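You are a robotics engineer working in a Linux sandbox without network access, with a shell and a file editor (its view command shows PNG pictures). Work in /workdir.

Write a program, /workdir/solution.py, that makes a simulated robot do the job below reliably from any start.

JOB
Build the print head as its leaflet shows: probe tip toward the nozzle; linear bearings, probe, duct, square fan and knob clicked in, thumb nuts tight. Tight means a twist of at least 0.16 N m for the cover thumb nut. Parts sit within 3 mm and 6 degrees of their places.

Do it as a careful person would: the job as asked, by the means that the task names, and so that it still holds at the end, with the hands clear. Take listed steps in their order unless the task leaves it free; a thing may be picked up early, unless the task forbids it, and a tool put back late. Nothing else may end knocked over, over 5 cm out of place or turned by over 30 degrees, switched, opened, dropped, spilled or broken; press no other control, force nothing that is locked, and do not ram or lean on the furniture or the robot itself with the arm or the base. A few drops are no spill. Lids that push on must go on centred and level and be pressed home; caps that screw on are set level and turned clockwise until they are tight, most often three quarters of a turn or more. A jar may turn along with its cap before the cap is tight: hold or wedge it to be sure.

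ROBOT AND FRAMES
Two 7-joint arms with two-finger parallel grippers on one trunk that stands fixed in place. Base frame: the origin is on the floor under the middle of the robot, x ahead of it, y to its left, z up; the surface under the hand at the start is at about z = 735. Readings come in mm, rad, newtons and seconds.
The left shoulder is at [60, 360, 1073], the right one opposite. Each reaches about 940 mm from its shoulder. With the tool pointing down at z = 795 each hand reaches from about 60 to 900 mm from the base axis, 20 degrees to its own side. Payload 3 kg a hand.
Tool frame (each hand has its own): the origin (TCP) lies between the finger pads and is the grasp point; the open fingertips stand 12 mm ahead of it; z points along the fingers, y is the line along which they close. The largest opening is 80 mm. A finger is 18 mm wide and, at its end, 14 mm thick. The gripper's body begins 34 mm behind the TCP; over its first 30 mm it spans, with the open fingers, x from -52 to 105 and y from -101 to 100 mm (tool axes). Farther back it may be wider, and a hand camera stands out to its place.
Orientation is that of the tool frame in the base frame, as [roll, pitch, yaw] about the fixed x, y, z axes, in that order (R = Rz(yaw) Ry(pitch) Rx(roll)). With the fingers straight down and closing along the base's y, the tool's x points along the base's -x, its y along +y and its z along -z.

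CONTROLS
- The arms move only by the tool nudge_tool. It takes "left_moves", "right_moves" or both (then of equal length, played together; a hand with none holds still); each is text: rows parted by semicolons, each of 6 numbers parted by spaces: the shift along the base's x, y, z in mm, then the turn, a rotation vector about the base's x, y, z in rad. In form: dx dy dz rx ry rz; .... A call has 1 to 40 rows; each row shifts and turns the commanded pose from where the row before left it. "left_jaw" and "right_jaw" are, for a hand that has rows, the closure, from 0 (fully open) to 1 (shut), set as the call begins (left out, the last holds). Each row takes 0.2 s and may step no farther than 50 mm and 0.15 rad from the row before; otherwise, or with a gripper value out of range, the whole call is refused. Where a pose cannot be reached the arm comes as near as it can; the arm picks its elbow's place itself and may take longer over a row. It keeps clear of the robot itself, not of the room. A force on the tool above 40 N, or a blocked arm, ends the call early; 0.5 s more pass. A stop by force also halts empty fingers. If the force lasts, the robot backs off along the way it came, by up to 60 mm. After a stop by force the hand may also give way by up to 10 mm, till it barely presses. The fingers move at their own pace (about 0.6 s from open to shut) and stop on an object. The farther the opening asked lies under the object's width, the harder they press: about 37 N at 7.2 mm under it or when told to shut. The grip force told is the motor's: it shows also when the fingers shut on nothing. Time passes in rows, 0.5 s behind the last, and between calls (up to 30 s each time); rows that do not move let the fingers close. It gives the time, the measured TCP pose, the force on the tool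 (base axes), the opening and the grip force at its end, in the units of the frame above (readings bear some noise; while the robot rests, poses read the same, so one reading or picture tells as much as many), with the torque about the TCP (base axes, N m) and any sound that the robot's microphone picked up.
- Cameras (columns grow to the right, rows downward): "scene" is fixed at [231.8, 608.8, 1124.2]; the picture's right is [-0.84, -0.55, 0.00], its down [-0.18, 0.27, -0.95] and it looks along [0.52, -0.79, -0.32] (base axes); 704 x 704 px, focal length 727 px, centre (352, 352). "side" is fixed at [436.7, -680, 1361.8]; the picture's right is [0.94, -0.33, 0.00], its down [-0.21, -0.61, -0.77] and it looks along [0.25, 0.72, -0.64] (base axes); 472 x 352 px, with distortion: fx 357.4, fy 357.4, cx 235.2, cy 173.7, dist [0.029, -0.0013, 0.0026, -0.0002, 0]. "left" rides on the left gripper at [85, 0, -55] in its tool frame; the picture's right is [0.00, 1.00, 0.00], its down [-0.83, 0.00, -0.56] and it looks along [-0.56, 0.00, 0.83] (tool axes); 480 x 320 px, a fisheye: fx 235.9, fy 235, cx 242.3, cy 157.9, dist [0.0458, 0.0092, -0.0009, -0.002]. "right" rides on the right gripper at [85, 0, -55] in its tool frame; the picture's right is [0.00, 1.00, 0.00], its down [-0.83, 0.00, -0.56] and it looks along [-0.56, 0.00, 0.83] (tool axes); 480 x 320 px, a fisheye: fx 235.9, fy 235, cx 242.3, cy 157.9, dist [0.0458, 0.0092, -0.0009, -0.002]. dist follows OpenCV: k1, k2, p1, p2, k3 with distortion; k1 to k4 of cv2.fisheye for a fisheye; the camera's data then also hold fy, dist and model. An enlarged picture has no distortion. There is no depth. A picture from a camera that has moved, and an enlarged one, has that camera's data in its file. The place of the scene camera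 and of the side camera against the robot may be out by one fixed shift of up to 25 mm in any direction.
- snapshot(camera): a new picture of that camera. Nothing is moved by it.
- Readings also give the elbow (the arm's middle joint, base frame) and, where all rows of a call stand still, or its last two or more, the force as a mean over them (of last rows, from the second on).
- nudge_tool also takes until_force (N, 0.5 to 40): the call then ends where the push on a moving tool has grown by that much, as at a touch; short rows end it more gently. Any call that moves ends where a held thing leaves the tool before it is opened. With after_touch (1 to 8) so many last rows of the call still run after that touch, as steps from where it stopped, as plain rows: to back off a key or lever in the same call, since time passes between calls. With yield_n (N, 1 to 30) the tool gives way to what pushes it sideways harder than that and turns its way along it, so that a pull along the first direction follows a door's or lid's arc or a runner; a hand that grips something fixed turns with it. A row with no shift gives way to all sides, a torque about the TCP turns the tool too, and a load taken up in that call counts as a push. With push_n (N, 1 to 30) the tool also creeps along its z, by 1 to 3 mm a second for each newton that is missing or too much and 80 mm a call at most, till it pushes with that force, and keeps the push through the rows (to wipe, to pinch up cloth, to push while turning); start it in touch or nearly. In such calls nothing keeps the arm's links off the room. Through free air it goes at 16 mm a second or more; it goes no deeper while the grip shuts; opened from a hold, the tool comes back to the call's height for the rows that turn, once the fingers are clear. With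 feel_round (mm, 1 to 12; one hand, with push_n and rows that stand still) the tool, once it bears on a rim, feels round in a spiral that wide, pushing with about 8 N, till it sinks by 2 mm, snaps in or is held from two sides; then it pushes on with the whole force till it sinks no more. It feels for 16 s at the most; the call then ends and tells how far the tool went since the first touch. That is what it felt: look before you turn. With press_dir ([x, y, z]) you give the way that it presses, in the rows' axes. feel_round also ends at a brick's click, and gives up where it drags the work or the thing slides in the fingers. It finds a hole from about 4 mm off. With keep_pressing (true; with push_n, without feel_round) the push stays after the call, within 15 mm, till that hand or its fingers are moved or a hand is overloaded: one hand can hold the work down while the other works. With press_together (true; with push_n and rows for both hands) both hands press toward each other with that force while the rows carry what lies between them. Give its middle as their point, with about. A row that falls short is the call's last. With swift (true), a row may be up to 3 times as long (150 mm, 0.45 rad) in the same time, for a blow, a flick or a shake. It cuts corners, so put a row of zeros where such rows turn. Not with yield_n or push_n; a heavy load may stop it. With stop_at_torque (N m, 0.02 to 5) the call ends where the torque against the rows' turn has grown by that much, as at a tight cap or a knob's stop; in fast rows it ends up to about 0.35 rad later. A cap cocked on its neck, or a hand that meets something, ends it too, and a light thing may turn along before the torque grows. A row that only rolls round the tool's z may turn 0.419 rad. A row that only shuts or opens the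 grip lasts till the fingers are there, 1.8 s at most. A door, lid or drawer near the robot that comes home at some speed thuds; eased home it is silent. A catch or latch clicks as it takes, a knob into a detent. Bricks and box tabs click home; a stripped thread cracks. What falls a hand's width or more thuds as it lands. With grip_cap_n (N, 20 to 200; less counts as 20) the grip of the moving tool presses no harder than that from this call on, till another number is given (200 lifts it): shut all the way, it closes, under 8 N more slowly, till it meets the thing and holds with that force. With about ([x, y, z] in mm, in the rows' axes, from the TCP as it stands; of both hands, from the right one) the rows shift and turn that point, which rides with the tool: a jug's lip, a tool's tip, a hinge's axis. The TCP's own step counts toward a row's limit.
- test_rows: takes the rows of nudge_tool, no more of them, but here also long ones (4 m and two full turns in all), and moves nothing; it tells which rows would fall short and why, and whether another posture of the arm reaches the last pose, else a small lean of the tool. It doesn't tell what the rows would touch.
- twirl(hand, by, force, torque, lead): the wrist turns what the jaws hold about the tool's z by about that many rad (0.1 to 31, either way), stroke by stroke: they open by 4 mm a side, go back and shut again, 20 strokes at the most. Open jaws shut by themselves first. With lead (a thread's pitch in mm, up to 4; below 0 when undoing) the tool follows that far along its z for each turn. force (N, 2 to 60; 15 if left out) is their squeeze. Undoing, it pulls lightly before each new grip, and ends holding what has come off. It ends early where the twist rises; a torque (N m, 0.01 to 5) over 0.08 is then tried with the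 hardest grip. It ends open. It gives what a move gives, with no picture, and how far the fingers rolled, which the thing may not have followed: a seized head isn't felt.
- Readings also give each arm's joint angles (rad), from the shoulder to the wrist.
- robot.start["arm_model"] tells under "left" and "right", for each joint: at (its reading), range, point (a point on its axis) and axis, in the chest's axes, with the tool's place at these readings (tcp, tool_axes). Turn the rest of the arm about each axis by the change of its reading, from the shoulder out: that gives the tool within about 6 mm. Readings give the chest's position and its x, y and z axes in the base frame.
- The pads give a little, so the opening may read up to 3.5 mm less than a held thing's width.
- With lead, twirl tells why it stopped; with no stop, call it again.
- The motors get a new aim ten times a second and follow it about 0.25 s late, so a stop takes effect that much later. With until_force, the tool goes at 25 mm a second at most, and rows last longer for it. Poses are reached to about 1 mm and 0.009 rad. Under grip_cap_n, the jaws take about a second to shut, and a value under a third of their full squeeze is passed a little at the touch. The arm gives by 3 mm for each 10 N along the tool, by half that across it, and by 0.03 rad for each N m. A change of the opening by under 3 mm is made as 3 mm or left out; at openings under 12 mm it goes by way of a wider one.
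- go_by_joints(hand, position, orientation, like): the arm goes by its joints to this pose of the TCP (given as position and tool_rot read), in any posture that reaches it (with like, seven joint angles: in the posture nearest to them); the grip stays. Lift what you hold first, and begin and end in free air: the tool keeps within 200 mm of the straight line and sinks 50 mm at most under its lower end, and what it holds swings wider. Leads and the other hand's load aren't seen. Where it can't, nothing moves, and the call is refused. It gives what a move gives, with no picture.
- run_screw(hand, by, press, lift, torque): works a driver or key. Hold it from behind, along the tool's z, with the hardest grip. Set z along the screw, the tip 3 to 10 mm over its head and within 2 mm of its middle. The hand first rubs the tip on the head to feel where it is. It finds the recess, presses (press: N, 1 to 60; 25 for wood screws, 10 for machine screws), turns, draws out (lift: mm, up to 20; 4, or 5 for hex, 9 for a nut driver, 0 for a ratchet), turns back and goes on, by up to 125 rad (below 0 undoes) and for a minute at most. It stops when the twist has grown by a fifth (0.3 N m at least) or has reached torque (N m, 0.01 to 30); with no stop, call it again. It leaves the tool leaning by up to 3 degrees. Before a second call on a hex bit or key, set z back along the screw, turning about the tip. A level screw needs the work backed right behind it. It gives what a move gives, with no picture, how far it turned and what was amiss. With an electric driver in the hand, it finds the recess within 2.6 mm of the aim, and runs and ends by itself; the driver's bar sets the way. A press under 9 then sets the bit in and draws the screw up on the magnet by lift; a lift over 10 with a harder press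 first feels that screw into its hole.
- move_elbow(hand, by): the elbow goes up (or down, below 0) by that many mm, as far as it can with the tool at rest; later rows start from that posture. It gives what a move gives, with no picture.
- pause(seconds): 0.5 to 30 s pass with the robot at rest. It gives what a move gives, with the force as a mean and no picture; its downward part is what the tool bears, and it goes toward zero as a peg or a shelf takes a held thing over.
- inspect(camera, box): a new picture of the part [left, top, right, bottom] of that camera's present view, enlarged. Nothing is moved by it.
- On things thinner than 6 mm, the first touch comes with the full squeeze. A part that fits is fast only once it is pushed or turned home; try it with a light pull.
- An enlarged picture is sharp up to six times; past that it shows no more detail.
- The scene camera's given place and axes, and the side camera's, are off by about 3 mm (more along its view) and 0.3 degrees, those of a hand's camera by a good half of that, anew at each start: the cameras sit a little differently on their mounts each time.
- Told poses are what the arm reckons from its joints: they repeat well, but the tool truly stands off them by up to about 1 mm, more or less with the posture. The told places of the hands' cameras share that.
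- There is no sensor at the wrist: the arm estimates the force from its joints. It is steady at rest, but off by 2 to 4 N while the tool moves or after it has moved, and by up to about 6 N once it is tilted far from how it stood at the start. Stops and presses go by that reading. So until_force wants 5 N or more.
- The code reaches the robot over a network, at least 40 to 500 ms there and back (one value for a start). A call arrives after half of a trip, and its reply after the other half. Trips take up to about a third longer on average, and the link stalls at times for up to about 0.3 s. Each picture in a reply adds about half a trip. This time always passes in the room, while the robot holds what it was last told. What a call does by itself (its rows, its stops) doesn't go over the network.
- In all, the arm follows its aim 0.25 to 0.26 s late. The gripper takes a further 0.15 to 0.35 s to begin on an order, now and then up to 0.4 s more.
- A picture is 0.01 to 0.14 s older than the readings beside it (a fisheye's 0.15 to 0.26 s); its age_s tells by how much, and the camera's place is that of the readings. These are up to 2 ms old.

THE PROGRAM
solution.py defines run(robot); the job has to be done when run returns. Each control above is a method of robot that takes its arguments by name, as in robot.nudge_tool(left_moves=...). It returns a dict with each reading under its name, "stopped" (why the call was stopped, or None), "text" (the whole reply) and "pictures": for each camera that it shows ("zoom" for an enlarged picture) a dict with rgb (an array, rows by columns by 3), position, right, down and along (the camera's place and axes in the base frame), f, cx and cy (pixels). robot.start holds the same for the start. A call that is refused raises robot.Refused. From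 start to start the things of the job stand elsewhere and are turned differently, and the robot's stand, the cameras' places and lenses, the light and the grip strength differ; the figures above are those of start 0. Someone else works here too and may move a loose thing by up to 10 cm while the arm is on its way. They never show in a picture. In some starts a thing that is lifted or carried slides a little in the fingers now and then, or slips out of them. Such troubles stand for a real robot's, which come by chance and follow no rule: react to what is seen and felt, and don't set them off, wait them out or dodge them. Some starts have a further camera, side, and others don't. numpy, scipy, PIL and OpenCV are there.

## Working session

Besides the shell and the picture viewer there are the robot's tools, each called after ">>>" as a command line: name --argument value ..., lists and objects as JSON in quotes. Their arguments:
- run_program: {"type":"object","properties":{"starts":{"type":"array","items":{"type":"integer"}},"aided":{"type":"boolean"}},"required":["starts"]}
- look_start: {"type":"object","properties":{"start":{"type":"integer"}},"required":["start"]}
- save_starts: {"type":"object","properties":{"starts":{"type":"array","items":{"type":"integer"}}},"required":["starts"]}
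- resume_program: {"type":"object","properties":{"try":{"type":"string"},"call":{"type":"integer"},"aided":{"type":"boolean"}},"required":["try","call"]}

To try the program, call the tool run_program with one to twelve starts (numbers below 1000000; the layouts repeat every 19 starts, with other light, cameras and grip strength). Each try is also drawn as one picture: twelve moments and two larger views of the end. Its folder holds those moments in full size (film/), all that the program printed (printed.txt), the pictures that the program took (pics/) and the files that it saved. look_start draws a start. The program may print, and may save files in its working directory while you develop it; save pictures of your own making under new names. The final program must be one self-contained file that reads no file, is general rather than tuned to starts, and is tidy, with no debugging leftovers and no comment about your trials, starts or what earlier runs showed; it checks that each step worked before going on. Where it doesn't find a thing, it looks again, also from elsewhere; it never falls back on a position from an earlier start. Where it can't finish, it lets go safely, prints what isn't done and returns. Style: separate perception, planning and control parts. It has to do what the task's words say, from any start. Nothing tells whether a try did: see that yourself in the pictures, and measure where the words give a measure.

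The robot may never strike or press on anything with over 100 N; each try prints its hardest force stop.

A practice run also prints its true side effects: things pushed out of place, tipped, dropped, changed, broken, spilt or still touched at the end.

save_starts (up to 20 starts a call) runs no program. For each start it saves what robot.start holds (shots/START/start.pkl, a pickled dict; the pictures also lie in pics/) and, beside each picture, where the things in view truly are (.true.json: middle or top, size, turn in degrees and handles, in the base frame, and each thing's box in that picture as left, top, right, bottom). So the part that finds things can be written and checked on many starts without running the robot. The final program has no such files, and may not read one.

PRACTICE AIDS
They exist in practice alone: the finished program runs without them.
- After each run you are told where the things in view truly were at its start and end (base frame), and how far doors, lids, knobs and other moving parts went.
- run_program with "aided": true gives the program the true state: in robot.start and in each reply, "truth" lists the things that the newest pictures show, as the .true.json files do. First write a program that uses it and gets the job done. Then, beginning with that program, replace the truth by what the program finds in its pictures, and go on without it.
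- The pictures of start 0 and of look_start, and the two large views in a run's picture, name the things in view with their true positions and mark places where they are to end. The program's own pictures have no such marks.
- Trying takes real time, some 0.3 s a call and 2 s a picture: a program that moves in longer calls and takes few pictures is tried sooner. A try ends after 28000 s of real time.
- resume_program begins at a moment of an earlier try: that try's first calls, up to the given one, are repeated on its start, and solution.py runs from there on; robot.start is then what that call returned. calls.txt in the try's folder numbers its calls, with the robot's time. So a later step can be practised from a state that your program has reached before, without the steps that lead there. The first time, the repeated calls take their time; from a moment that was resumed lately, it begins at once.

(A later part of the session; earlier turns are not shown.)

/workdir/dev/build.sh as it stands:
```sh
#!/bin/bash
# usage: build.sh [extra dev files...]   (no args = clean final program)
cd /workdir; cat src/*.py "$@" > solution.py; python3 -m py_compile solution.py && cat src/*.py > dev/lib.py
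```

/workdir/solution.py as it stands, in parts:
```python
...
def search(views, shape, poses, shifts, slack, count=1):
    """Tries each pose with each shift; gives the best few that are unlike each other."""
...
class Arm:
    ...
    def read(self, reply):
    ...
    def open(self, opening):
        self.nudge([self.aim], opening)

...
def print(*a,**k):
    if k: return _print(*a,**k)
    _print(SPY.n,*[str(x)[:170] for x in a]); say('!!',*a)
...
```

```bash
cd /workdir; cat src/50_arm.py src/55_hands.py src/34_bench.py
```

```text
# =====================================================================================
# Control
# =====================================================================================


class Trouble(Exception):
    """A step did not go as it should."""


class CarriageLost(Trouble):
    """The carriage is not where it was."""


class FellShort(Trouble):
    """An arm does not get to a pose."""

    def __init__(self, side, goal):
        super().__init__(f'the {side} hand fell short')
        self.side, self.goal = side, goal


def as_rows(start, poses):
    steps = [np.r_[(B - A)[:3, 3], turn_between(A, B)] for A, B in zip([start] + poses, poses)]
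    return '; '.join(' '.join(f'{value:.5f}' for value in step) for step in steps)


class Arm:
    """One arm with its gripper and camera.

    `tool` is the measured pose and `aim` the commanded one, round which the measured pose scatters.
    """

    def __init__(self, robot, side):
        self.robot, self.side = robot, side
        start = robot.start
        self.reach = Reach(pose(start['chest position'], np.array(start['chest axes']).T), start['arm_model'][side])
        self.sounds = []
        self.read(start)
        self.lens = View(start['pictures'][side])
        self.mount = inverse(self.tool) @ self.lens.told
        self.mount_error = np.eye(4)
        self.usual_table = None
        outward = np.sign(self.reach.shoulder[1])
        self.rest = tool_pose(self.reach.shoulder + (290, 210 * outward, -30), 0.3 * outward)

    def read(self, reply):
        turn = Rotation.from_euler('xyz', reply[f'{self.side}_tool_rot']).as_matrix()
        self.aim = self.tool = pose(reply[f'{self.side}_position'], turn)
        self.twist = reply[f'{self.side}_moment'][2]
        self.opening = reply[f'{self.side}_grip_width']
        self.squeeze = reply[f'{self.side}_gripper_force']
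        self.joints = reply[f'{self.side}_joint angles']
        self.stopped = reply.get('stopped')
        if reply.get('heard'):
            self.sounds.append(reply['heard'])

    @property
    def is_holding(self):
        return self.opening > 2 and self.squeeze > 8

    @property
    def is_wound_up(self):
        return self.joints[1] < 0 and abs(self.joints[2]) > 1.1

    def is_at(self, goal):
        return gap_between(self.tool, goal) < 2.5 and angle_between(self.tool, goal) < 0.03

    def nudge(self, poses, opening=None, **options):
        """Sends the tool through the poses. Tells whether it was stopped on the way."""
        if opening is not None:
            options[f'{self.side}_jaw'] = float(np.clip(1 - opening / FULL_OPENING, 0, 1))
        options[f'{self.side}_moves'] = as_rows(self.aim, poses)
        self.read(self.robot.nudge_tool(**options))
        if not self.stopped:
            self.aim = poses[-1]
        return bool(self.stopped)

    def go(self, *goals, step=45.0, opening=None):
        """Moves through free air by way of the goals."""
        legs = [(A, B) for A, B in zip([self.aim, *goals], goals) if not np.allclose(A, B)]
        poses = [T for A, B in legs for T in self.reach.path(A, B, step)] or [goals[-1]]
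        for first in range(0, len(poses), 40):
            leg = poses[first:first + 40]
            self.nudge(leg, opening)
            for lagging in (True, False, True):
                if not self.stopped and not self.is_at(leg[-1]) and gap_between(self.tool, leg[-1]) < 20:
                    self.aim = self.aim if lagging else self.tool
                    self.nudge(self.reach.path(self.aim, leg[-1], step))
            if self.stopped or not self.is_at(leg[-1]):
                self.aim = self.tool
                raise Trouble(f'the {self.side} hand {self.stopped}') if self.stopped else FellShort(self.side, goals[-1])
            self.trim(0.1)

    def trim(self, share):
        """Makes the next moves make up for a share of the present miss."""
        self.aim = blend(self.aim, self.tool, share)

    def settle(self, goal, within=0.3, tries=3):
        """Comes down on the goal, and again till the tool is centred on it."""
        for _ in range(tries):
            self.go(shifted(goal, 7 * UP), goal, step=4.0)
            miss = (self.tool - goal)[:3, 3]
            self.trim(0.6)
            if np.hypot(miss[0], miss[1]) < within and angle_between(self.tool, goal) < 0.007:
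                break

    def lower(self, goal, force, step=1.5):
        """Goes down to the goal unless the push grows by `force` first. Tells whether it touched."""
        over = shifted(goal, max(0.0, self.aim[2, 3] - goal[2, 3] - 0.5) * UP)
        step = max(step, gap_between(over, goal) / 36)
        touched = self.nudge([over] + self.reach.path(over, goal, step), until_force=force)
        level = shifted(goal, (self.tool - goal)[2, 3] * UP)
        if touched and self.is_at(level):
            self.aim = level
        elif not touched and not self.is_at(goal):
            self.nudge([level])
        return touched

    def rise(self, by, step=15.0):
        self.go(shifted(self.aim, max(by, 0.0) * UP), step=step)

    def open(self, opening):
        self.nudge([self.aim], opening)

    def release(self, opening):
        """Lets go, and opens farther while the fingers have hold of something wider."""
        self.nudge([shifted(self.aim, UP)], opening)
        while self.is_holding and self.opening > opening and opening < FULL_OPENING:
            opening += 5
            self.open(opening)

    def roll(self, point, heading, opening=None):
        """Brings the upright tool to a point and turns it to a heading."""
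        headings = np.linspace(self.heading, heading, int(abs(heading - self.heading) / 0.35) + 2)[1:]
        if self.nudge([tool_pose(point, h) for h in headings], opening) and gap_between(self.tool, pose(point)) > 10:
            raise Trouble(f'the {self.side} hand {self.stopped}')

    @property
    def heading(self):
        return self.reach.split(self.aim)[0]

    def unwind(self):
        """Brings the elbow back up if it has swung aside. With the upper arm leaning the wrong way, that would wind the shoulder up."""
        if abs(self.joints[2]) > 0.5 and self.joints[1] * self.reach.upper_arm_lean(self.tool) > 0.03:
            self.read(self.robot.move_elbow(hand=self.side, by=300))

    def go_home(self):
        """Goes by the joints to the posture that the arm had at the start."""
        place, turn, joints = (list(self.robot.start[f'{self.side}_{name}']) for name in ('position', 'tool_rot', 'joint angles'))
        try:
            self.read(self.robot.go_by_joints(hand=self.side, position=place, orientation=turn, like=joints))
        except self.robot.Refused:
            self.read(self.robot.go_by_joints(hand=self.side, position=place, orientation=turn))

    def view(self, picture, blockers=()):
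        blockers = [(hand_shape(round(self.opening)), self.tool), *blockers]
        return View(picture, self.mount_error, blockers, self.tool @ self.mount, self.usual_table)

    def snapshot(self):
        return self.view(self.robot.snapshot(camera=self.side)['pictures'][self.side])

    def look(self, point, radius, blockers=()):
        """An enlarged picture of what lies within `radius` of a point."""
        local = apply(inverse(self.tool @ self.mount), point)
        size = self.lens.size
        half = min(max(radius * self.lens.focal[0] / np.linalg.norm(local), size[0] / 12), size[1] / 2)
        middle = np.clip(self.lens.to_pixels(local), half, size - half)
        box = [int(round(v)) for v in (*(middle - half), *(middle + half))]
        return self.view(self.robot.inspect(camera=self.side, box=box)['pictures']['zoom'], blockers)


TILE_SPACING = np.array([170.0, 200.0, 0.0])
CALIBRATION_VIEWS = ((0.1, 0.0), (0.65, 1.0), (0.7, -0.5), (0.5, -2.0))     # slant and swing
THREE_SIDES = ((0.6, 0.9), (0.6, -1.2), (-0.15, 0.0))


class Scout:
    """Moves the arms over the table, one at a time, and keeps what is known of it up to date."""

    def __init__(self, robot):
        self.robot = robot
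        self.arms = {side: Arm(robot, side) for side in ('left', 'right')}
        self.arm = self.arms['left']
        self.bench = Bench()
        self.planner = Planner({side: arm.reach for side, arm in self.arms.items()}, self.bench)
        self.surveys = 0

    def use(self, side):
        """Makes one arm the working one, with the other out of its way."""
        for arm in self.arms.values():
            if arm.side != side:
                self.park(arm)
        self.arm = self.arms[side]
        if self.arm.is_wound_up:
            self.park(self.arm)

    def use_nearest(self, point):
        self.use(min(self.arms.values(), key=lambda arm: np.linalg.norm(arm.reach.shoulder - point) - 60 * (arm is self.arm)).side)

    def park(self, arm, opening=FULL_OPENING):
        if gap_between(arm.tool, arm.rest) > 20:
            self.arm = arm
            try:
                arm.rise(TABLE_Z + 130 - arm.aim[2, 3], 45)
                self.travel(arm.rest, opening)
            except FellShort:
                with suppress(FellShort):
                    arm.rise((arm.rest - arm.aim)[2, 3], 45)
                arm.go_home()
                self.travel(arm.rest, opening)

    def travel(self, goal, opening=None, load=None, but=None):
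        """Moves over the things on the table to a goal, slowly where that leads near to something tall."""
        arm = self.arm
        arm.unwind()
        goals = self.planner.way(arm.side, arm.aim, goal, opening or arm.opening, load, but)
        tall = self.bench.clutter[self.bench.clutter[:, 2] > TABLE_Z + 25]
        cramped = any(hand_clearance(T, FULL_OPENING, tall, 30.0) < 30 for T in goals)
        arm.go(*goals, step=15.0 if cramped else 45.0, opening=opening)

    def look_from_above(self, point, radius, distance=380, slant=0.3, swing=0.0, blockers=()):
        arm = self.arm
        for farther in (0, 40, 80, 120):
            goal = arm.reach.vantage(arm.mount, point, distance + farther, slant, swing * arm.reach.roll_sense)
            if hand_clearance(goal, arm.opening, self.bench.clutter) > 15:
                break
        with suppress(FellShort):
            self.travel(goal)
        return arm.look(point, radius, blockers)

    def carriage_places(self):
        """Where to look for the carriage: where it last was, where teal showed at the start, then all over."""
        if self.bench.carriage is not None:
            yield self.bench.carriage[:3, 3]
        views = [View(picture) for picture in self.robot.start['pictures'].values()]
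        seen = sorted((spot for view in views for spot in spots(view, CARRIAGE)), key=lambda spot: np.hypot(*spot[:2]))
        yield from [spot for spot in seen if spot[0] > 250 and np.hypot(*spot[:2]) < 900][:3]
        yield from (np.array([x, y, TABLE_Z]) for x in (420, 660) for y in (0, 260, -260))

    def find_carriage(self):
        head = self.bench.head()
        for place in self.carriage_places():
            for radius in (210, 140):
                found = sight_carriage(self.look_from_above(place, radius), head, place)
                place = found.pose[:3, 3]
                if found.score > 0.5:
                    self.bench.carriage = found.pose
                    return
                if found.score == 0:
                    break
        raise Trouble('the carriage was not found')

    def calibrate(self, side):
        """Finds how an arm's camera truly sits."""
        self.use(side)
        self.find_carriage()
        arm, middle = self.arm, self.bench.carriage[:3, 3] + 15 * UP
        views = [self.look_from_above(middle, 105, 270, slant, swing) for slant, swing in CALIBRATION_VIEWS]
        pads = arm.look(arm.tool[:3, 3], 58)
        pads.blockers = []
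        error, carriage, merit = calibrate(views, self.bench.carriage, pads, arm.tool, arm.opening)
        if merit < 0.6:
            raise Trouble('the views of the carriage do not agree')
        arm.mount_error, arm.usual_table, self.bench.carriage = error, views[0].table_colour, carriage

    def survey(self, kinds=KINDS):
        """Looks over the table round the carriage, from other places each time."""
        first = not len(self.bench.ground)
        self.surveys += 1
        rows, columns = (3, 4) if self.surveys % 2 else (4, 5)
        middle = self.bench.carriage[:3, 3] - (40, 0, 0)
        wide = []
        for k, column in enumerate(np.arange(columns) - (columns - 1) / 2):
            for row in (np.arange(rows) - (rows - 1) / 2) * (-1) ** k:
                place = middle + TILE_SPACING * (row, column, 0)
                self.use_nearest(place)
                view = self.look_from_above(place, 135, slant=0.4 if first else 0.25)
                self.bench.note([found for kind in kinds for found in sightings(view, kind)])
                if first:
                    wide.append(self.arm.snapshot())
        if first:
            self.bench.note_clutter(clutter_in(wide, self.bench.carriage[:3, 3]))

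    def seek(self, kind, place, radius=140):
        """Looks for a part round the place where it last was."""
        place = np.array([*place[:2], TABLE_Z])
        self.bench.note(sightings(self.look_from_above(place, radius, slant=0.2, blockers=self.bench.built()), kind))

    def hunt(self, lost, may_be_there):
        """Looks from three sides for a part near where it was lost, and at that very place if it may still be there."""
        kind, place = lost.kind, np.array([*lost.middle[:2], TABLE_Z + 15])
        self.use_nearest(place)
        self.find_carriage()

        def views_of(point, radius):
            return [self.look_from_above(point, radius, 330, slant, swing, self.bench.built()) for slant, swing in THREE_SIDES]

        found = []
        for spot in [lost.middle] * int(may_be_there) + strange_spots(views_of(place, 130), kind, self.bench.things(), place):
            found.append(sight_fallen(views_of(spot, 2 * kind.shape.radius + 5), kind, spot))
            if found[-1].is_sure and found[-1].score > 0.65:
                break
        least = 0.55 if kind.cue in GREYS else LIKELY
        return max((part for part in found if part.score > least), key=lambda part: part.score, default=None)

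    def sight_again(self, part):
        self.use_nearest(part.middle)
        return sight(self.look_from_above(part.middle, part.kind.shape.radius + 40, slant=0.1), part.kind, part.cue_spot)

    def confirm(self, part):
        """Takes a closer look at a part that is not yet sure."""
        again = self.sight_again(part)
        again.views += np.linalg.norm(again.middle - part.middle) < 4
        self.bench.loose.remove(part)
        if again.is_sure:
            self.bench.note([again])
        else:
            around = sightings(self.arm.look(part.middle, 140, self.bench.built()), part.kind)
            self.bench.note([found for found in around if found.trust > 0.8 and not part.covers(found.middle)])

    def locate(self, kind):
        """A sure sighting of a loose part of this kind."""
        for search_again in (False, True, True):
            if search_again:
                self.survey({seat.kind for seat in self.bench.open_seats()})
            for _ in range(6):
                parts = [part for part in self.bench.candidates(kind) if part.trust > (0.6 if search_again else 0.8)]
                if not parts:
                    break
                if parts[0].is_sure:
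                    return parts[0]
                self.confirm(parts[0])
        raise Trouble(f'no {kind.name} was found')


LIKELY = 0.42   # the least score at which a part counts as seen


@lru_cache(maxsize=None)
def head_with(seats):
    """The carriage and the parts in these seats, as one kind of thing."""
    things = [(CARRIAGE.shape, np.eye(4))] + [(seat.kind.shape, seat.pose) for seat in seats]
    return Kind('head', joined(things), 'teal', 1, []) if seats else CARRIAGE


@dataclass
class Bench:
    """What is known of the things on the table."""
    carriage: np.ndarray = None
    seated: list = field(default_factory=list)
    loose: list = field(default_factory=list)
    clutter: np.ndarray = field(default_factory=lambda: np.zeros((0, 3)))
    ground: list = field(default_factory=list)      # points where things were seen lying, so that there is table

    def open_seats(self):
        return [seat for seat in SEATS if seat not in self.seated]

    def mounted(self):
        return [(seat.kind.shape, self.carriage @ seat.pose) for seat in self.seated]

    def built(self):
        return [] if self.carriage is None else [(CARRIAGE.shape, self.carriage)] + self.mounted()

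    def head(self):
        return head_with(tuple(self.seated))

    def landmark(self):
        """The shape by which to follow the carriage, and what hides some of it. At last, too little shows of the carriage alone."""
        return (CARRIAGE.shape, self.mounted()) if len(self.open_seats()) > 1 else (self.head().shape, [])

    def things(self, but=None):
        built = [] if but is not None and but.kind is CARRIAGE else self.built()
        return built + [(part.kind.shape, part.pose) for part in self.parts() if part is not but]

    def obstacles(self, but=None):
        """Points on the kit's things."""
        return np.concatenate([np.zeros((0, 3))] + [apply(T, outer_points(shape)) for shape, T in self.things(but)])

    def note(self, found):
        """Takes in the sightings of one view. Of those that share a place, the most trusted stays."""
        before = list(self.loose)
        for new in found:
            if new.score < LIKELY or Sighting(CARRIAGE, self.carriage).covers(new.middle):
                continue
            old = next((old for old in before if old.kind is new.kind and np.linalg.norm(old.middle - new.middle) < 5), None)
            if old is None:
                self.loose.append(new)
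                continue
            before.remove(old)
            old.views += 1
            if new.score > old.score:
                old.pose, old.score = new.pose, new.score
        kept = []
        for part in sorted(self.loose, key=lambda part: -part.trust):
            if not any(other.covers(part.middle, 5) or part.covers(other.middle, 5) for other in kept):
                kept.append(part)
        self.loose = kept

    def candidates(self, kind):
        return sorted((part for part in self.loose if part.kind is kind), key=lambda part: -part.trust)

    def parts(self):
        """The most trusted sightings, as many of each kind as are still to be mounted."""
        wanted = [seat.kind for seat in self.open_seats()]
        return [part for kind in KINDS for part in self.candidates(kind)[:wanted.count(kind)] if part.trust > 0.8]

    def note_clutter(self, points):
        """Keeps those points that are not on the kit's own things."""
        things = [Sighting(CARRIAGE, self.carriage)] + self.parts()
        self.clutter = points[~np.any([thing.covers(points, 12) for thing in things], axis=0)]
        self.ground = np.concatenate([apply(thing.pose, thing.kind.shape.corners)[:, :2] for thing in things])
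```

```bash
cd /workdir; cat src/30_view.py
```

```text
# =====================================================================================
# Perception
# =====================================================================================

# colour: hue, the hue's half width (degrees), least saturation
HUES = {'teal': (168, 26, 0.3), 'orange': (18, 15, 0.5), 'red': (-3, 15, 0.42),
        'yellow': (47, 17, 0.36), 'purple': (278, 30, 0.3), 'blue': (222, 22, 0.42)}


def ramp(value, low, high):
    return np.clip((value - low) / (high - low), 0, 1).astype(np.float32)


def sample(image, pixels):
    """Reads an image between its pixels; `pixels` has the form rows x columns x 2."""
    return cv2.remap(image, np.ascontiguousarray(pixels, np.float32), None, cv2.INTER_LINEAR, borderMode=cv2.BORDER_REPLICATE)


class View:
    """One picture with its camera.

    `blockers` are (shape, pose) pairs that may stand in the way, and `usual_table` is the table's colour in other pictures.
    """

    def __init__(self, picture, mount_error=np.eye(4), blockers=(), told=None, usual_table=None):
        axes = np.array([picture['right'], picture['down'], picture['along']], float).T
        self.told = pose(picture['position'], Rotation.from_matrix(axes).as_matrix()) if told is None else told
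        self.camera = self.told @ mount_error
        self.focal = np.array([picture['f'], picture.get('fy', picture['f'])], float)
        self.centre = np.array([picture['cx'], picture['cy']], float) - 0.5
        self.fisheye = picture.get('model') == 'fisheye'
        self.radial = np.array(picture.get('dist', ()), float)[:4 if self.fisheye else 2]
        self.image = cv2.GaussianBlur(np.asarray(picture['rgb'], np.float32), (0, 0), 0.8)
        self.size = np.array(self.image.shape[1::-1])
        self.blockers = list(blockers)
        self.usual_table = usual_table
        self._fields = {}

    def _stretch(self, r):
        return 1 + sum(k * r ** (2 * i + 2) for i, k in enumerate(self.radial))

    def to_pixels(self, local):
        """Projects points that are given in the camera's frame."""
        if not len(self.radial):
            return local[..., :2] / np.maximum(local[..., 2:], 1) * self.focal + self.centre
        out = np.linalg.norm(local[..., :2], axis=-1, keepdims=True) + 1e-9
        r = np.arctan2(out, local[..., 2:]) if self.fisheye else out / np.maximum(local[..., 2:], 1)
        return local[..., :2] / out * r * self._stretch(r) * self.focal + self.centre

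    def project(self, points):
        return self.to_pixels(apply(inverse(self.camera), points))

    def rays(self, pixels):
        flat = (np.asarray(pixels, float) - self.centre) / self.focal
        r = seen = np.linalg.norm(flat, axis=-1, keepdims=True) + 1e-9
        for _ in range(6):
            r = seen / self._stretch(r)
        angle = r if self.fisheye else np.arctan(r)
        return np.concatenate([flat / seen * np.sin(angle), np.cos(angle)], -1) @ self.camera[:3, :3].T

    def on_level(self, pixels, z):
        """Where the rays through these pixels meet the level z."""
        rays = self.rays(pixels)
        return self.camera[:3, 3] + rays * (z - self.camera[2, 3]) / np.minimum(rays[..., 2:], -0.05)

    def scale_at(self, point):
        """Pixels per mm at a point."""
        return self.focal[0] / np.linalg.norm(point - self.camera[:3, 3])

    def shows(self, points, border=2.0):
        """Which points are in the picture and behind no blocker."""
        pixels = self.project(points)
        clear = np.all((pixels > border) & (pixels < self.size - 1 - border), axis=1)
        for shape, T in self.blockers:
            back = inverse(T)
            clear[clear] = ~shape.hides(apply(back, points[clear]), apply(back, self.camera[:3, 3]), 0.8)
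        return clear

    def mean_at(self, layer, points):
        return float(sample(layer, self.project(points)[None]).mean())

    @cached_property
    def table_colour(self):
        pixels = self.image[::4, ::4].reshape(-1, 3)
        grey = pixels[(np.ptp(pixels, axis=1) < 0.22 * pixels.max(1)) & (pixels.max(1) > 25)]
        if self.usual_table is None:
            return np.median(grey if len(grey) > 100 else pixels, axis=0) + 0.1
        grey = grey[np.abs(np.log(grey.mean(1) / self.usual_table.mean())) < 0.4]
        return np.median(grey, axis=0) if len(grey) > 0.15 * len(pixels) else self.usual_table

    @cached_property
    def noise(self):
        return max(0.15, np.median(np.linalg.norm(self.image[::3, 2:] - self.image[::3, :-2], axis=2)) / 2)

    @cached_property
    def colours(self):
        """For each colour, how well each pixel has it (0 to 1)."""
        balanced = (self.image / self.table_colour).astype(np.float32)
        hue, saturation, value = cv2.split(cv2.cvtColor(balanced, cv2.COLOR_RGB2HSV))
        lit = ramp(saturation * value, 0.06, 0.14)
        maps = {name: lit * ramp(-np.abs(wrap(hue - middle, 360)), -width - 4, -width + 4) * ramp(saturation, least - 0.08, least + 0.08)
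                for name, (middle, width, least) in HUES.items()}
        maps['black'] = ramp(-value, -0.62, -0.48) * (1 - ramp(saturation * value, 0.14, 0.22))
        maps['white'] = ramp(value, 1.05, 1.25) * ramp(-saturation, -0.28, -0.2)
        maps['plain'] = ramp(-saturation, -0.65, -0.5)
        maps['metal'] = 1 - lit * ramp(saturation, 0.3, 0.45)
        maps['table'] = ramp(-self.relief, -0.8, -0.4) * ramp(-saturation, -0.3, -0.2) * ramp(value, 0.25, 0.4)
        return maps

    @cached_property
    def _edges(self):
        """Each pixel's edge direction as a doubled angle, scaled to 0..1 by how sharp the edge is."""
        dx, dy = (cv2.Sobel(self.image, cv2.CV_32F, *order, scale=1 / 8) for order in ((1, 0), (0, 1)))
        xx, yy, xy = ((a * b).sum(2) for a, b in ((dx, dx), (dy, dy), (dx, dy)))
        ridge = cv2.morphologyEx(np.sqrt(xx + yy), cv2.MORPH_TOPHAT, cv2.getStructuringElement(cv2.MORPH_ELLIPSE, (7, 7)))
        tensor = cv2.GaussianBlur(np.dstack([xx - yy, 2 * xy, xx + yy + 1e-6]), (0, 0), 0.7)
        return tensor[..., :2] / tensor[..., 2:] * ramp(ridge, 0.8 * self.noise, 1.5 + 2.5 * self.noise)[..., None]

    @cached_property
    def relief(self):
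        return np.linalg.norm(self._edges, axis=2)

    def edge_field(self, blur):
        blur = round(max(blur, 0.7), 1)
        if blur not in self._fields:
            self._fields[blur] = cv2.GaussianBlur(self._edges, (0, 0), blur) * max(1.0, blur / 1.5)
        return self._fields[blur]

    def _lines(self, T, points, tangents, border=2.0):
        """Of points on lines in a shape's frame, those that show, with their pixels and the lines' normals in the picture."""
        world = apply(T, points)
        pixels = self.project(world)
        along = (self.project(apply(T, points + 0.1 * tangents)) - pixels) / (0.1 * self.scale_at(T[:3, 3]))
        keep = self.shows(world, border) & (np.linalg.norm(along, axis=1) > 0.25)
        return points[keep], pixels[keep], unit(along[keep])[:, ::-1] * (1, -1)

    def edges_of(self, shape, T, most=None, border=2.0):
        return self._lines(T, *shape.visible_edges(apply(inverse(T), self.camera[:3, 3]), most), border)

    def streaks_of(self, shape, T):
        return self._lines(T, shape.visible_faces(apply(inverse(T), self.camera[:3, 3]))['metal'], np.array(shape.axis))

    def faces_of(self, shape, T, most=None):
        """A shape's visible face points (in its own frame), by colour."""
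        faces = shape.visible_faces(apply(inverse(T), self.camera[:3, 3]), most)
        faces = {colour: points[self.shows(apply(T, points))] for colour, points in faces.items()}
        return {colour: points for colour, points in faces.items() if len(points)}

    def _slopes_across(self, pixels, normals, span):
        """How sharply the colour changes along short lines across edge points; soft shading is left out."""
        lines = pixels[:, None] + normals[:, None] * np.arange(-span - 5, span + 6)[:, None]
        profile = sum(sample(self.image, lines + k * (normals[:, None, ::-1] * (-1, 1))) for k in (-2, 0, 2)) / 3
        slope = np.linalg.norm(profile[:, 2:] - profile[:, :-2], axis=2) / 2
        return cv2.morphologyEx(slope, cv2.MORPH_TOPHAT, np.ones((1, 9)))[:, 4:-4]

    def edge_share(self, shape, T):
        """The share of a shape's edges that show as sharp edges in the picture."""
        _, pixels, normals = self.edges_of(shape, T, 500, 8)
        if len(pixels) < 12:
            return 0.0
        near = int(np.clip(round(0.3 * self.scale_at(T[:3, 3])), 1, 3))
        return float(ramp(self._slopes_across(pixels, normals, near).max(1), 0.6 * self.noise, 0.6 + 1.6 * self.noise).mean())

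    def match_edges(self, shape, T, reach):
        """Seeks the picture's edges within `reach` of the shape's.

        Gives the shape's points, the pixels found, the normals (scaled from pixels to mm) and weights.
        """
        scale = self.scale_at(apply(T, shape.middle))
        span = max(3, int(reach * scale))
        points, pixels, normals = self.edges_of(shape, T, 1500, span + 3)
        if not len(points):
            return points, pixels, normals, np.zeros(0)
        steps = np.arange(1 - span, span)
        slope = self._slopes_across(pixels, normals, span)
        before, at, after = slope[:, :-2], slope[:, 1:-1], slope[:, 2:]
        peaks = (at >= before) & (at > after) & (at > 0.4 + self.noise)
        best = np.arange(len(points)), np.argmax(peaks * np.sqrt(at) * np.exp(-(steps / span) ** 2), axis=1)
        offset = steps[best[1]] + 0.5 * (before - after)[best] / np.minimum((before - 2 * at + after)[best], -1e-6)
        ok = peaks[best]
        found = pixels[ok] + normals[ok] * offset[ok, None]
        return points[ok], found, normals[ok] / scale, np.minimum(at[best][ok] / 6, 1)


def shifted_pixels(view, T, points, shifts):
    """Where points of a shape at T show, for each of some small shifts."""
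    world = apply(T, points)
    pixels = view.project(world)
    rates = np.stack([view.project(world + step) - pixels for step in np.eye(3)])
    return (shifts @ rates.reshape(3, -1)).reshape(len(shifts), -1, 2) + pixels


def line_likeness(view, T, lines, shifts, slack):
    """How well the picture's edges run along a shape's lines, within `slack`."""
    points, _, normals = lines
    if len(points) < 12:
        return np.zeros(len(shifts))
    doubled = np.c_[normals[:, 0] ** 2 - normals[:, 1] ** 2, 2 * normals[:, 0] * normals[:, 1]]
    seen = sample(view.edge_field(slack * view.scale_at(apply(T, points[0]))), shifted_pixels(view, T, points, shifts))
    return seen.reshape(len(shifts), -1) @ doubled.ravel() / len(points)


def colour_likeness(view, shape, T, shifts):
    """How well the picture has a shape's colours. Bare metal may mirror any colour over half of it."""
    shares = {colour: sample(view.colours[colour], shifted_pixels(view, T, points, shifts)).mean(1)
              for colour, points in view.faces_of(shape, T, 100).items()}
    metal = np.minimum(2 * shares.pop('metal', np.zeros(len(shifts))), 1)
    return (1 - shape.metal_share * (1 - metal)) * (np.mean(list(shares.values()), axis=0) if shares else 1)


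def likeness(view, shape, T, shifts=np.zeros((1, 3)), slack=0.3):
    """A quick measure of how well a view shows the shape at T, shifted by each of `shifts`."""
    lines = line_likeness(view, T, view.edges_of(shape, T, 260), shifts, slack)
    if shape.axis:
        lines += line_likeness(view, T, view.streaks_of(shape, T), shifts, slack)
    return (lines + 0.15) * colour_likeness(view, shape, T, shifts)


def streakiness(view, shape, T, width=0.6, turns=(0.0,)):
    """The share of the edges on a rod that run along it to within about half of `width`, if it were turned by each of `turns`."""
    points, pixels, _ = view.streaks_of(shape, T)
    if not len(points):
        return np.zeros(len(turns))
    seen = sample(view.edge_field(1.5), pixels[None])[0] @ (1, 1j)
    ahead = np.array([apply(T, points + apply(level_pose(yaw=turn), shape.axis)) for turn in turns])
    ways = unit(view.project(ahead) - pixels) @ (1, 1j)
    return np.exp(-(np.angle(-seen * ways.conj() ** 2) / width) ** 2) @ np.abs(seen) / (np.abs(seen).sum() + 0.1)


def score(view, shape, T):
    """How well a view shows the shape at T, from 0 to 1."""
    streaks = ramp(streakiness(view, shape, T)[0], 0.1, 0.4) if shape.axis else 1
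    return float(view.edge_share(shape, T) * colour_likeness(view, shape, T, np.zeros((1, 3)))[0] * streaks)


def presence(view, shape, T):
    """How well a view bears out that a known part is at T. A close match of the edges will do, however the light falls."""
    return max(score(view, shape, T), 0.45 * view.edge_share(shape, T))


def search(views, shape, poses, shifts, slack, count=1):
    """Tries each pose with each shift; gives the best few that are unlike each other."""
    ranked = []
    for T in poses:
        merit = sum(likeness(view, shape, T, shifts, slack) for view in views)
        ranked.append((merit.max(), shifted(T, shifts[merit.argmax()])))
    best = []
    for _, T in sorted(ranked, key=lambda item: -item[0]):
        if len(best) < count and all(angle_between(T, B) > 0.15 or gap_between(T, B) > 4 for B in best):
            best.append(T)
    return best


def shift_grid(reach, step, axes=np.eye(3)[:2]):
    line = np.arange(-round(reach / step), round(reach / step) + 1) * step
    return np.array([(a, b) for a in line for b in line if np.hypot(a, b) <= reach + step / 2]) @ axes


def adjust(views, shapes, place, spread, reaches, guess=0.0):
    """Robust least squares on edges, with one shape for each view.

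    place(x) gives each shape's pose, and `spread` how far each unknown is expected to be from 0.
    """
    spread = np.asarray(spread, float)
    x = guess / spread
    for reach in reaches:
        matches = [view.match_edges(shape, T, reach) for view, shape, T in zip(views, shapes, place(x * spread))]
        trust = np.concatenate([weights * 40 / max(len(weights), 80) for *_, weights in matches]) / 0.07 ** 2

        def misfit(x):
            return np.concatenate([np.sum((view.project(apply(T, points)) - pixels) * normals, 1)
                                   for view, T, (points, pixels, normals, _) in zip(views, place(x * spread), matches)])

        start = misfit(x)
        slopes = np.array([(misfit(x + 1e-3 * e) - start) / 1e-3 for e in np.eye(len(x))]).T
        step = np.zeros(len(x))
        for _ in range(5):
            weights = trust / (1 + ((start + slopes @ step) / (0.35 * reach)) ** 2) ** 2
            step = -np.linalg.solve(slopes.T @ (slopes * weights[:, None]) + np.eye(len(x)), slopes.T @ (weights * start) + x)
        x = x + step
    return x * spread


def refine(views, shape, T, spread, frame=None, reaches=(2.0, 1.4, 1.0, 0.7, 0.5)):
    """Fits a pose to the edges. `spread` is for three shifts and three turns in `frame` (level at T if left out)."""
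    frame = pose(T[:3, 3]) if frame is None else frame
    local = inverse(frame) @ T

    def place(x):
        return [frame @ pose(x[:3], x[3:]) @ local] * len(views)

    return place(adjust(views, [shape] * len(views), place, spread, reaches))[0]


def fit_mount(views, carriage, pad_view, tool, opening):
    """The camera's error and the carriage's pose that fit the views best, near a guess at the latter, and how well they fit."""
    def place(x):
        error = pose(x[4:7], x[7:10])
        things = [shifted(carriage @ level_pose(*x[:4]), sag) for sag in x[16:].reshape(-1, 3)] + [tool @ pose(x[10:13], x[13:16])]
        return [view.camera @ inverse(view.told @ error) @ T for view, T in zip(views + [pad_view], things)]

    spread = [5, 5, 0.7, 0.05, 2, 2, 4] + [0.005] * 3 + [0.05] * 3 + [0.001] * 3 + [0.25] * 3 * len(views)
    shapes = [CARRIAGE.shape] * len(views) + [pads_shape(opening)]
    x = adjust(views, shapes, place, spread, (6, 5, 4, 3, 2, 1.4))
    x = adjust(views + [pad_view], shapes, place, spread, (3, 2.5, 2, 1.4, 1.0, 0.7), x)
    merit = min(view.edge_share(shape, T) for view, shape, T in zip(views + [pad_view], shapes, place(x)))
    return pose(x[4:7], x[7:10]), carriage @ level_pose(*x[:4]), merit


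def calibrate(views, carriage, pad_view, tool, opening):
    """How a hand camera truly sits against its told place, the carriage's pose, and how well they fit.

    It takes views of the carriage from several sides and one of the hand's own pads.
    """
    guesses = [search([view], CARRIAGE.shape, [carriage], shift_grid(14, 1), 1.2)[0] for view in views]
    fits = [fit_mount(views, guess, pad_view, tool, opening) for guess in guesses + [np.mean(guesses, axis=0)]]
    return max(fits, key=lambda fit: fit[2])
```

```bash
cd /workdir; dev/build.sh; cat > dev/unused.py <<'EOF'
import ast, re, collections
src=open('/workdir/solution.py').read()
tree=ast.parse(src)
defs=[]
for n in ast.walk(tree):
    if isinstance(n,(ast.FunctionDef,ast.ClassDef)): defs.append(n.name)
for n in tree.body:
    if isinstance(n,ast.Assign):
        for t in n.targets:
            for m in ast.walk(t):
                if isinstance(m,ast.Name): defs.append(m.id)
    if isinstance(n,(ast.Import,ast.ImportFrom)):
        for a in n.names: defs.append(a.asname or a.name)
uses=collections.Counter()
stores=set()
for n in ast.walk(tree):
    if isinstance(n,ast.Name) and isinstance(n.ctx,ast.Load): uses[n.id]+=1
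    if isinstance(n,ast.Attribute):
        if isinstance(n.ctx,ast.Load): uses[n.attr]+=1
        else: stores.add(n.attr)
print('unused defs',[d for d in defs if not uses[d] and not d.startswith('__')])
print('unused attrs',[d for d in stores if not uses[d]])
for f in ast.walk(tree):
    if isinstance(f,ast.FunctionDef):
        loads={n.id for n in ast.walk(f) if isinstance(n,ast.Name) and isinstance(n.ctx,ast.Load)}
        st={n.id for n in ast.walk(f) if isinstance(n,ast.Name) and isinstance(n.ctx,ast.Store)}|{a.arg for a in f.args.args}
        u=[s for s in st-loads if s not in('_','self')]
        if u: print(f.name,u)
print('dups',[d for d,c in collections.Counter(n.name for n in tree.body if isinstance(n,(ast.FunctionDef,ast.ClassDef))).items() if c>1])
print('long lines',sum(len(l)>140 for l in src.splitlines()), max(len(l) for l in src.splitlines()))
print([l.strip()[:100] for l in src.splitlines() if re.search(r'print\(|open\(.*[\'"]|truth|debug|TODO|trial',l)])
EOF
python3 dev/unused.py
```

```text
unused defs []
unused attrs []
dups []
long lines 5 147
["print(f'Trying again: {trouble}')", "print(f'Gave up: {trouble}')", "print('Not mounted: ' + ', '.join(missing) if missing else 'The print head is built.')", "print(f'In doubt: {doubt}')"]
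```

```bash
cd /workdir; dev/build.sh; cmp solution.py <(cat src/*.py) && echo clean; ls runs | tail -3
```

```text
clean
036_start97
036_start98
036_start99
```

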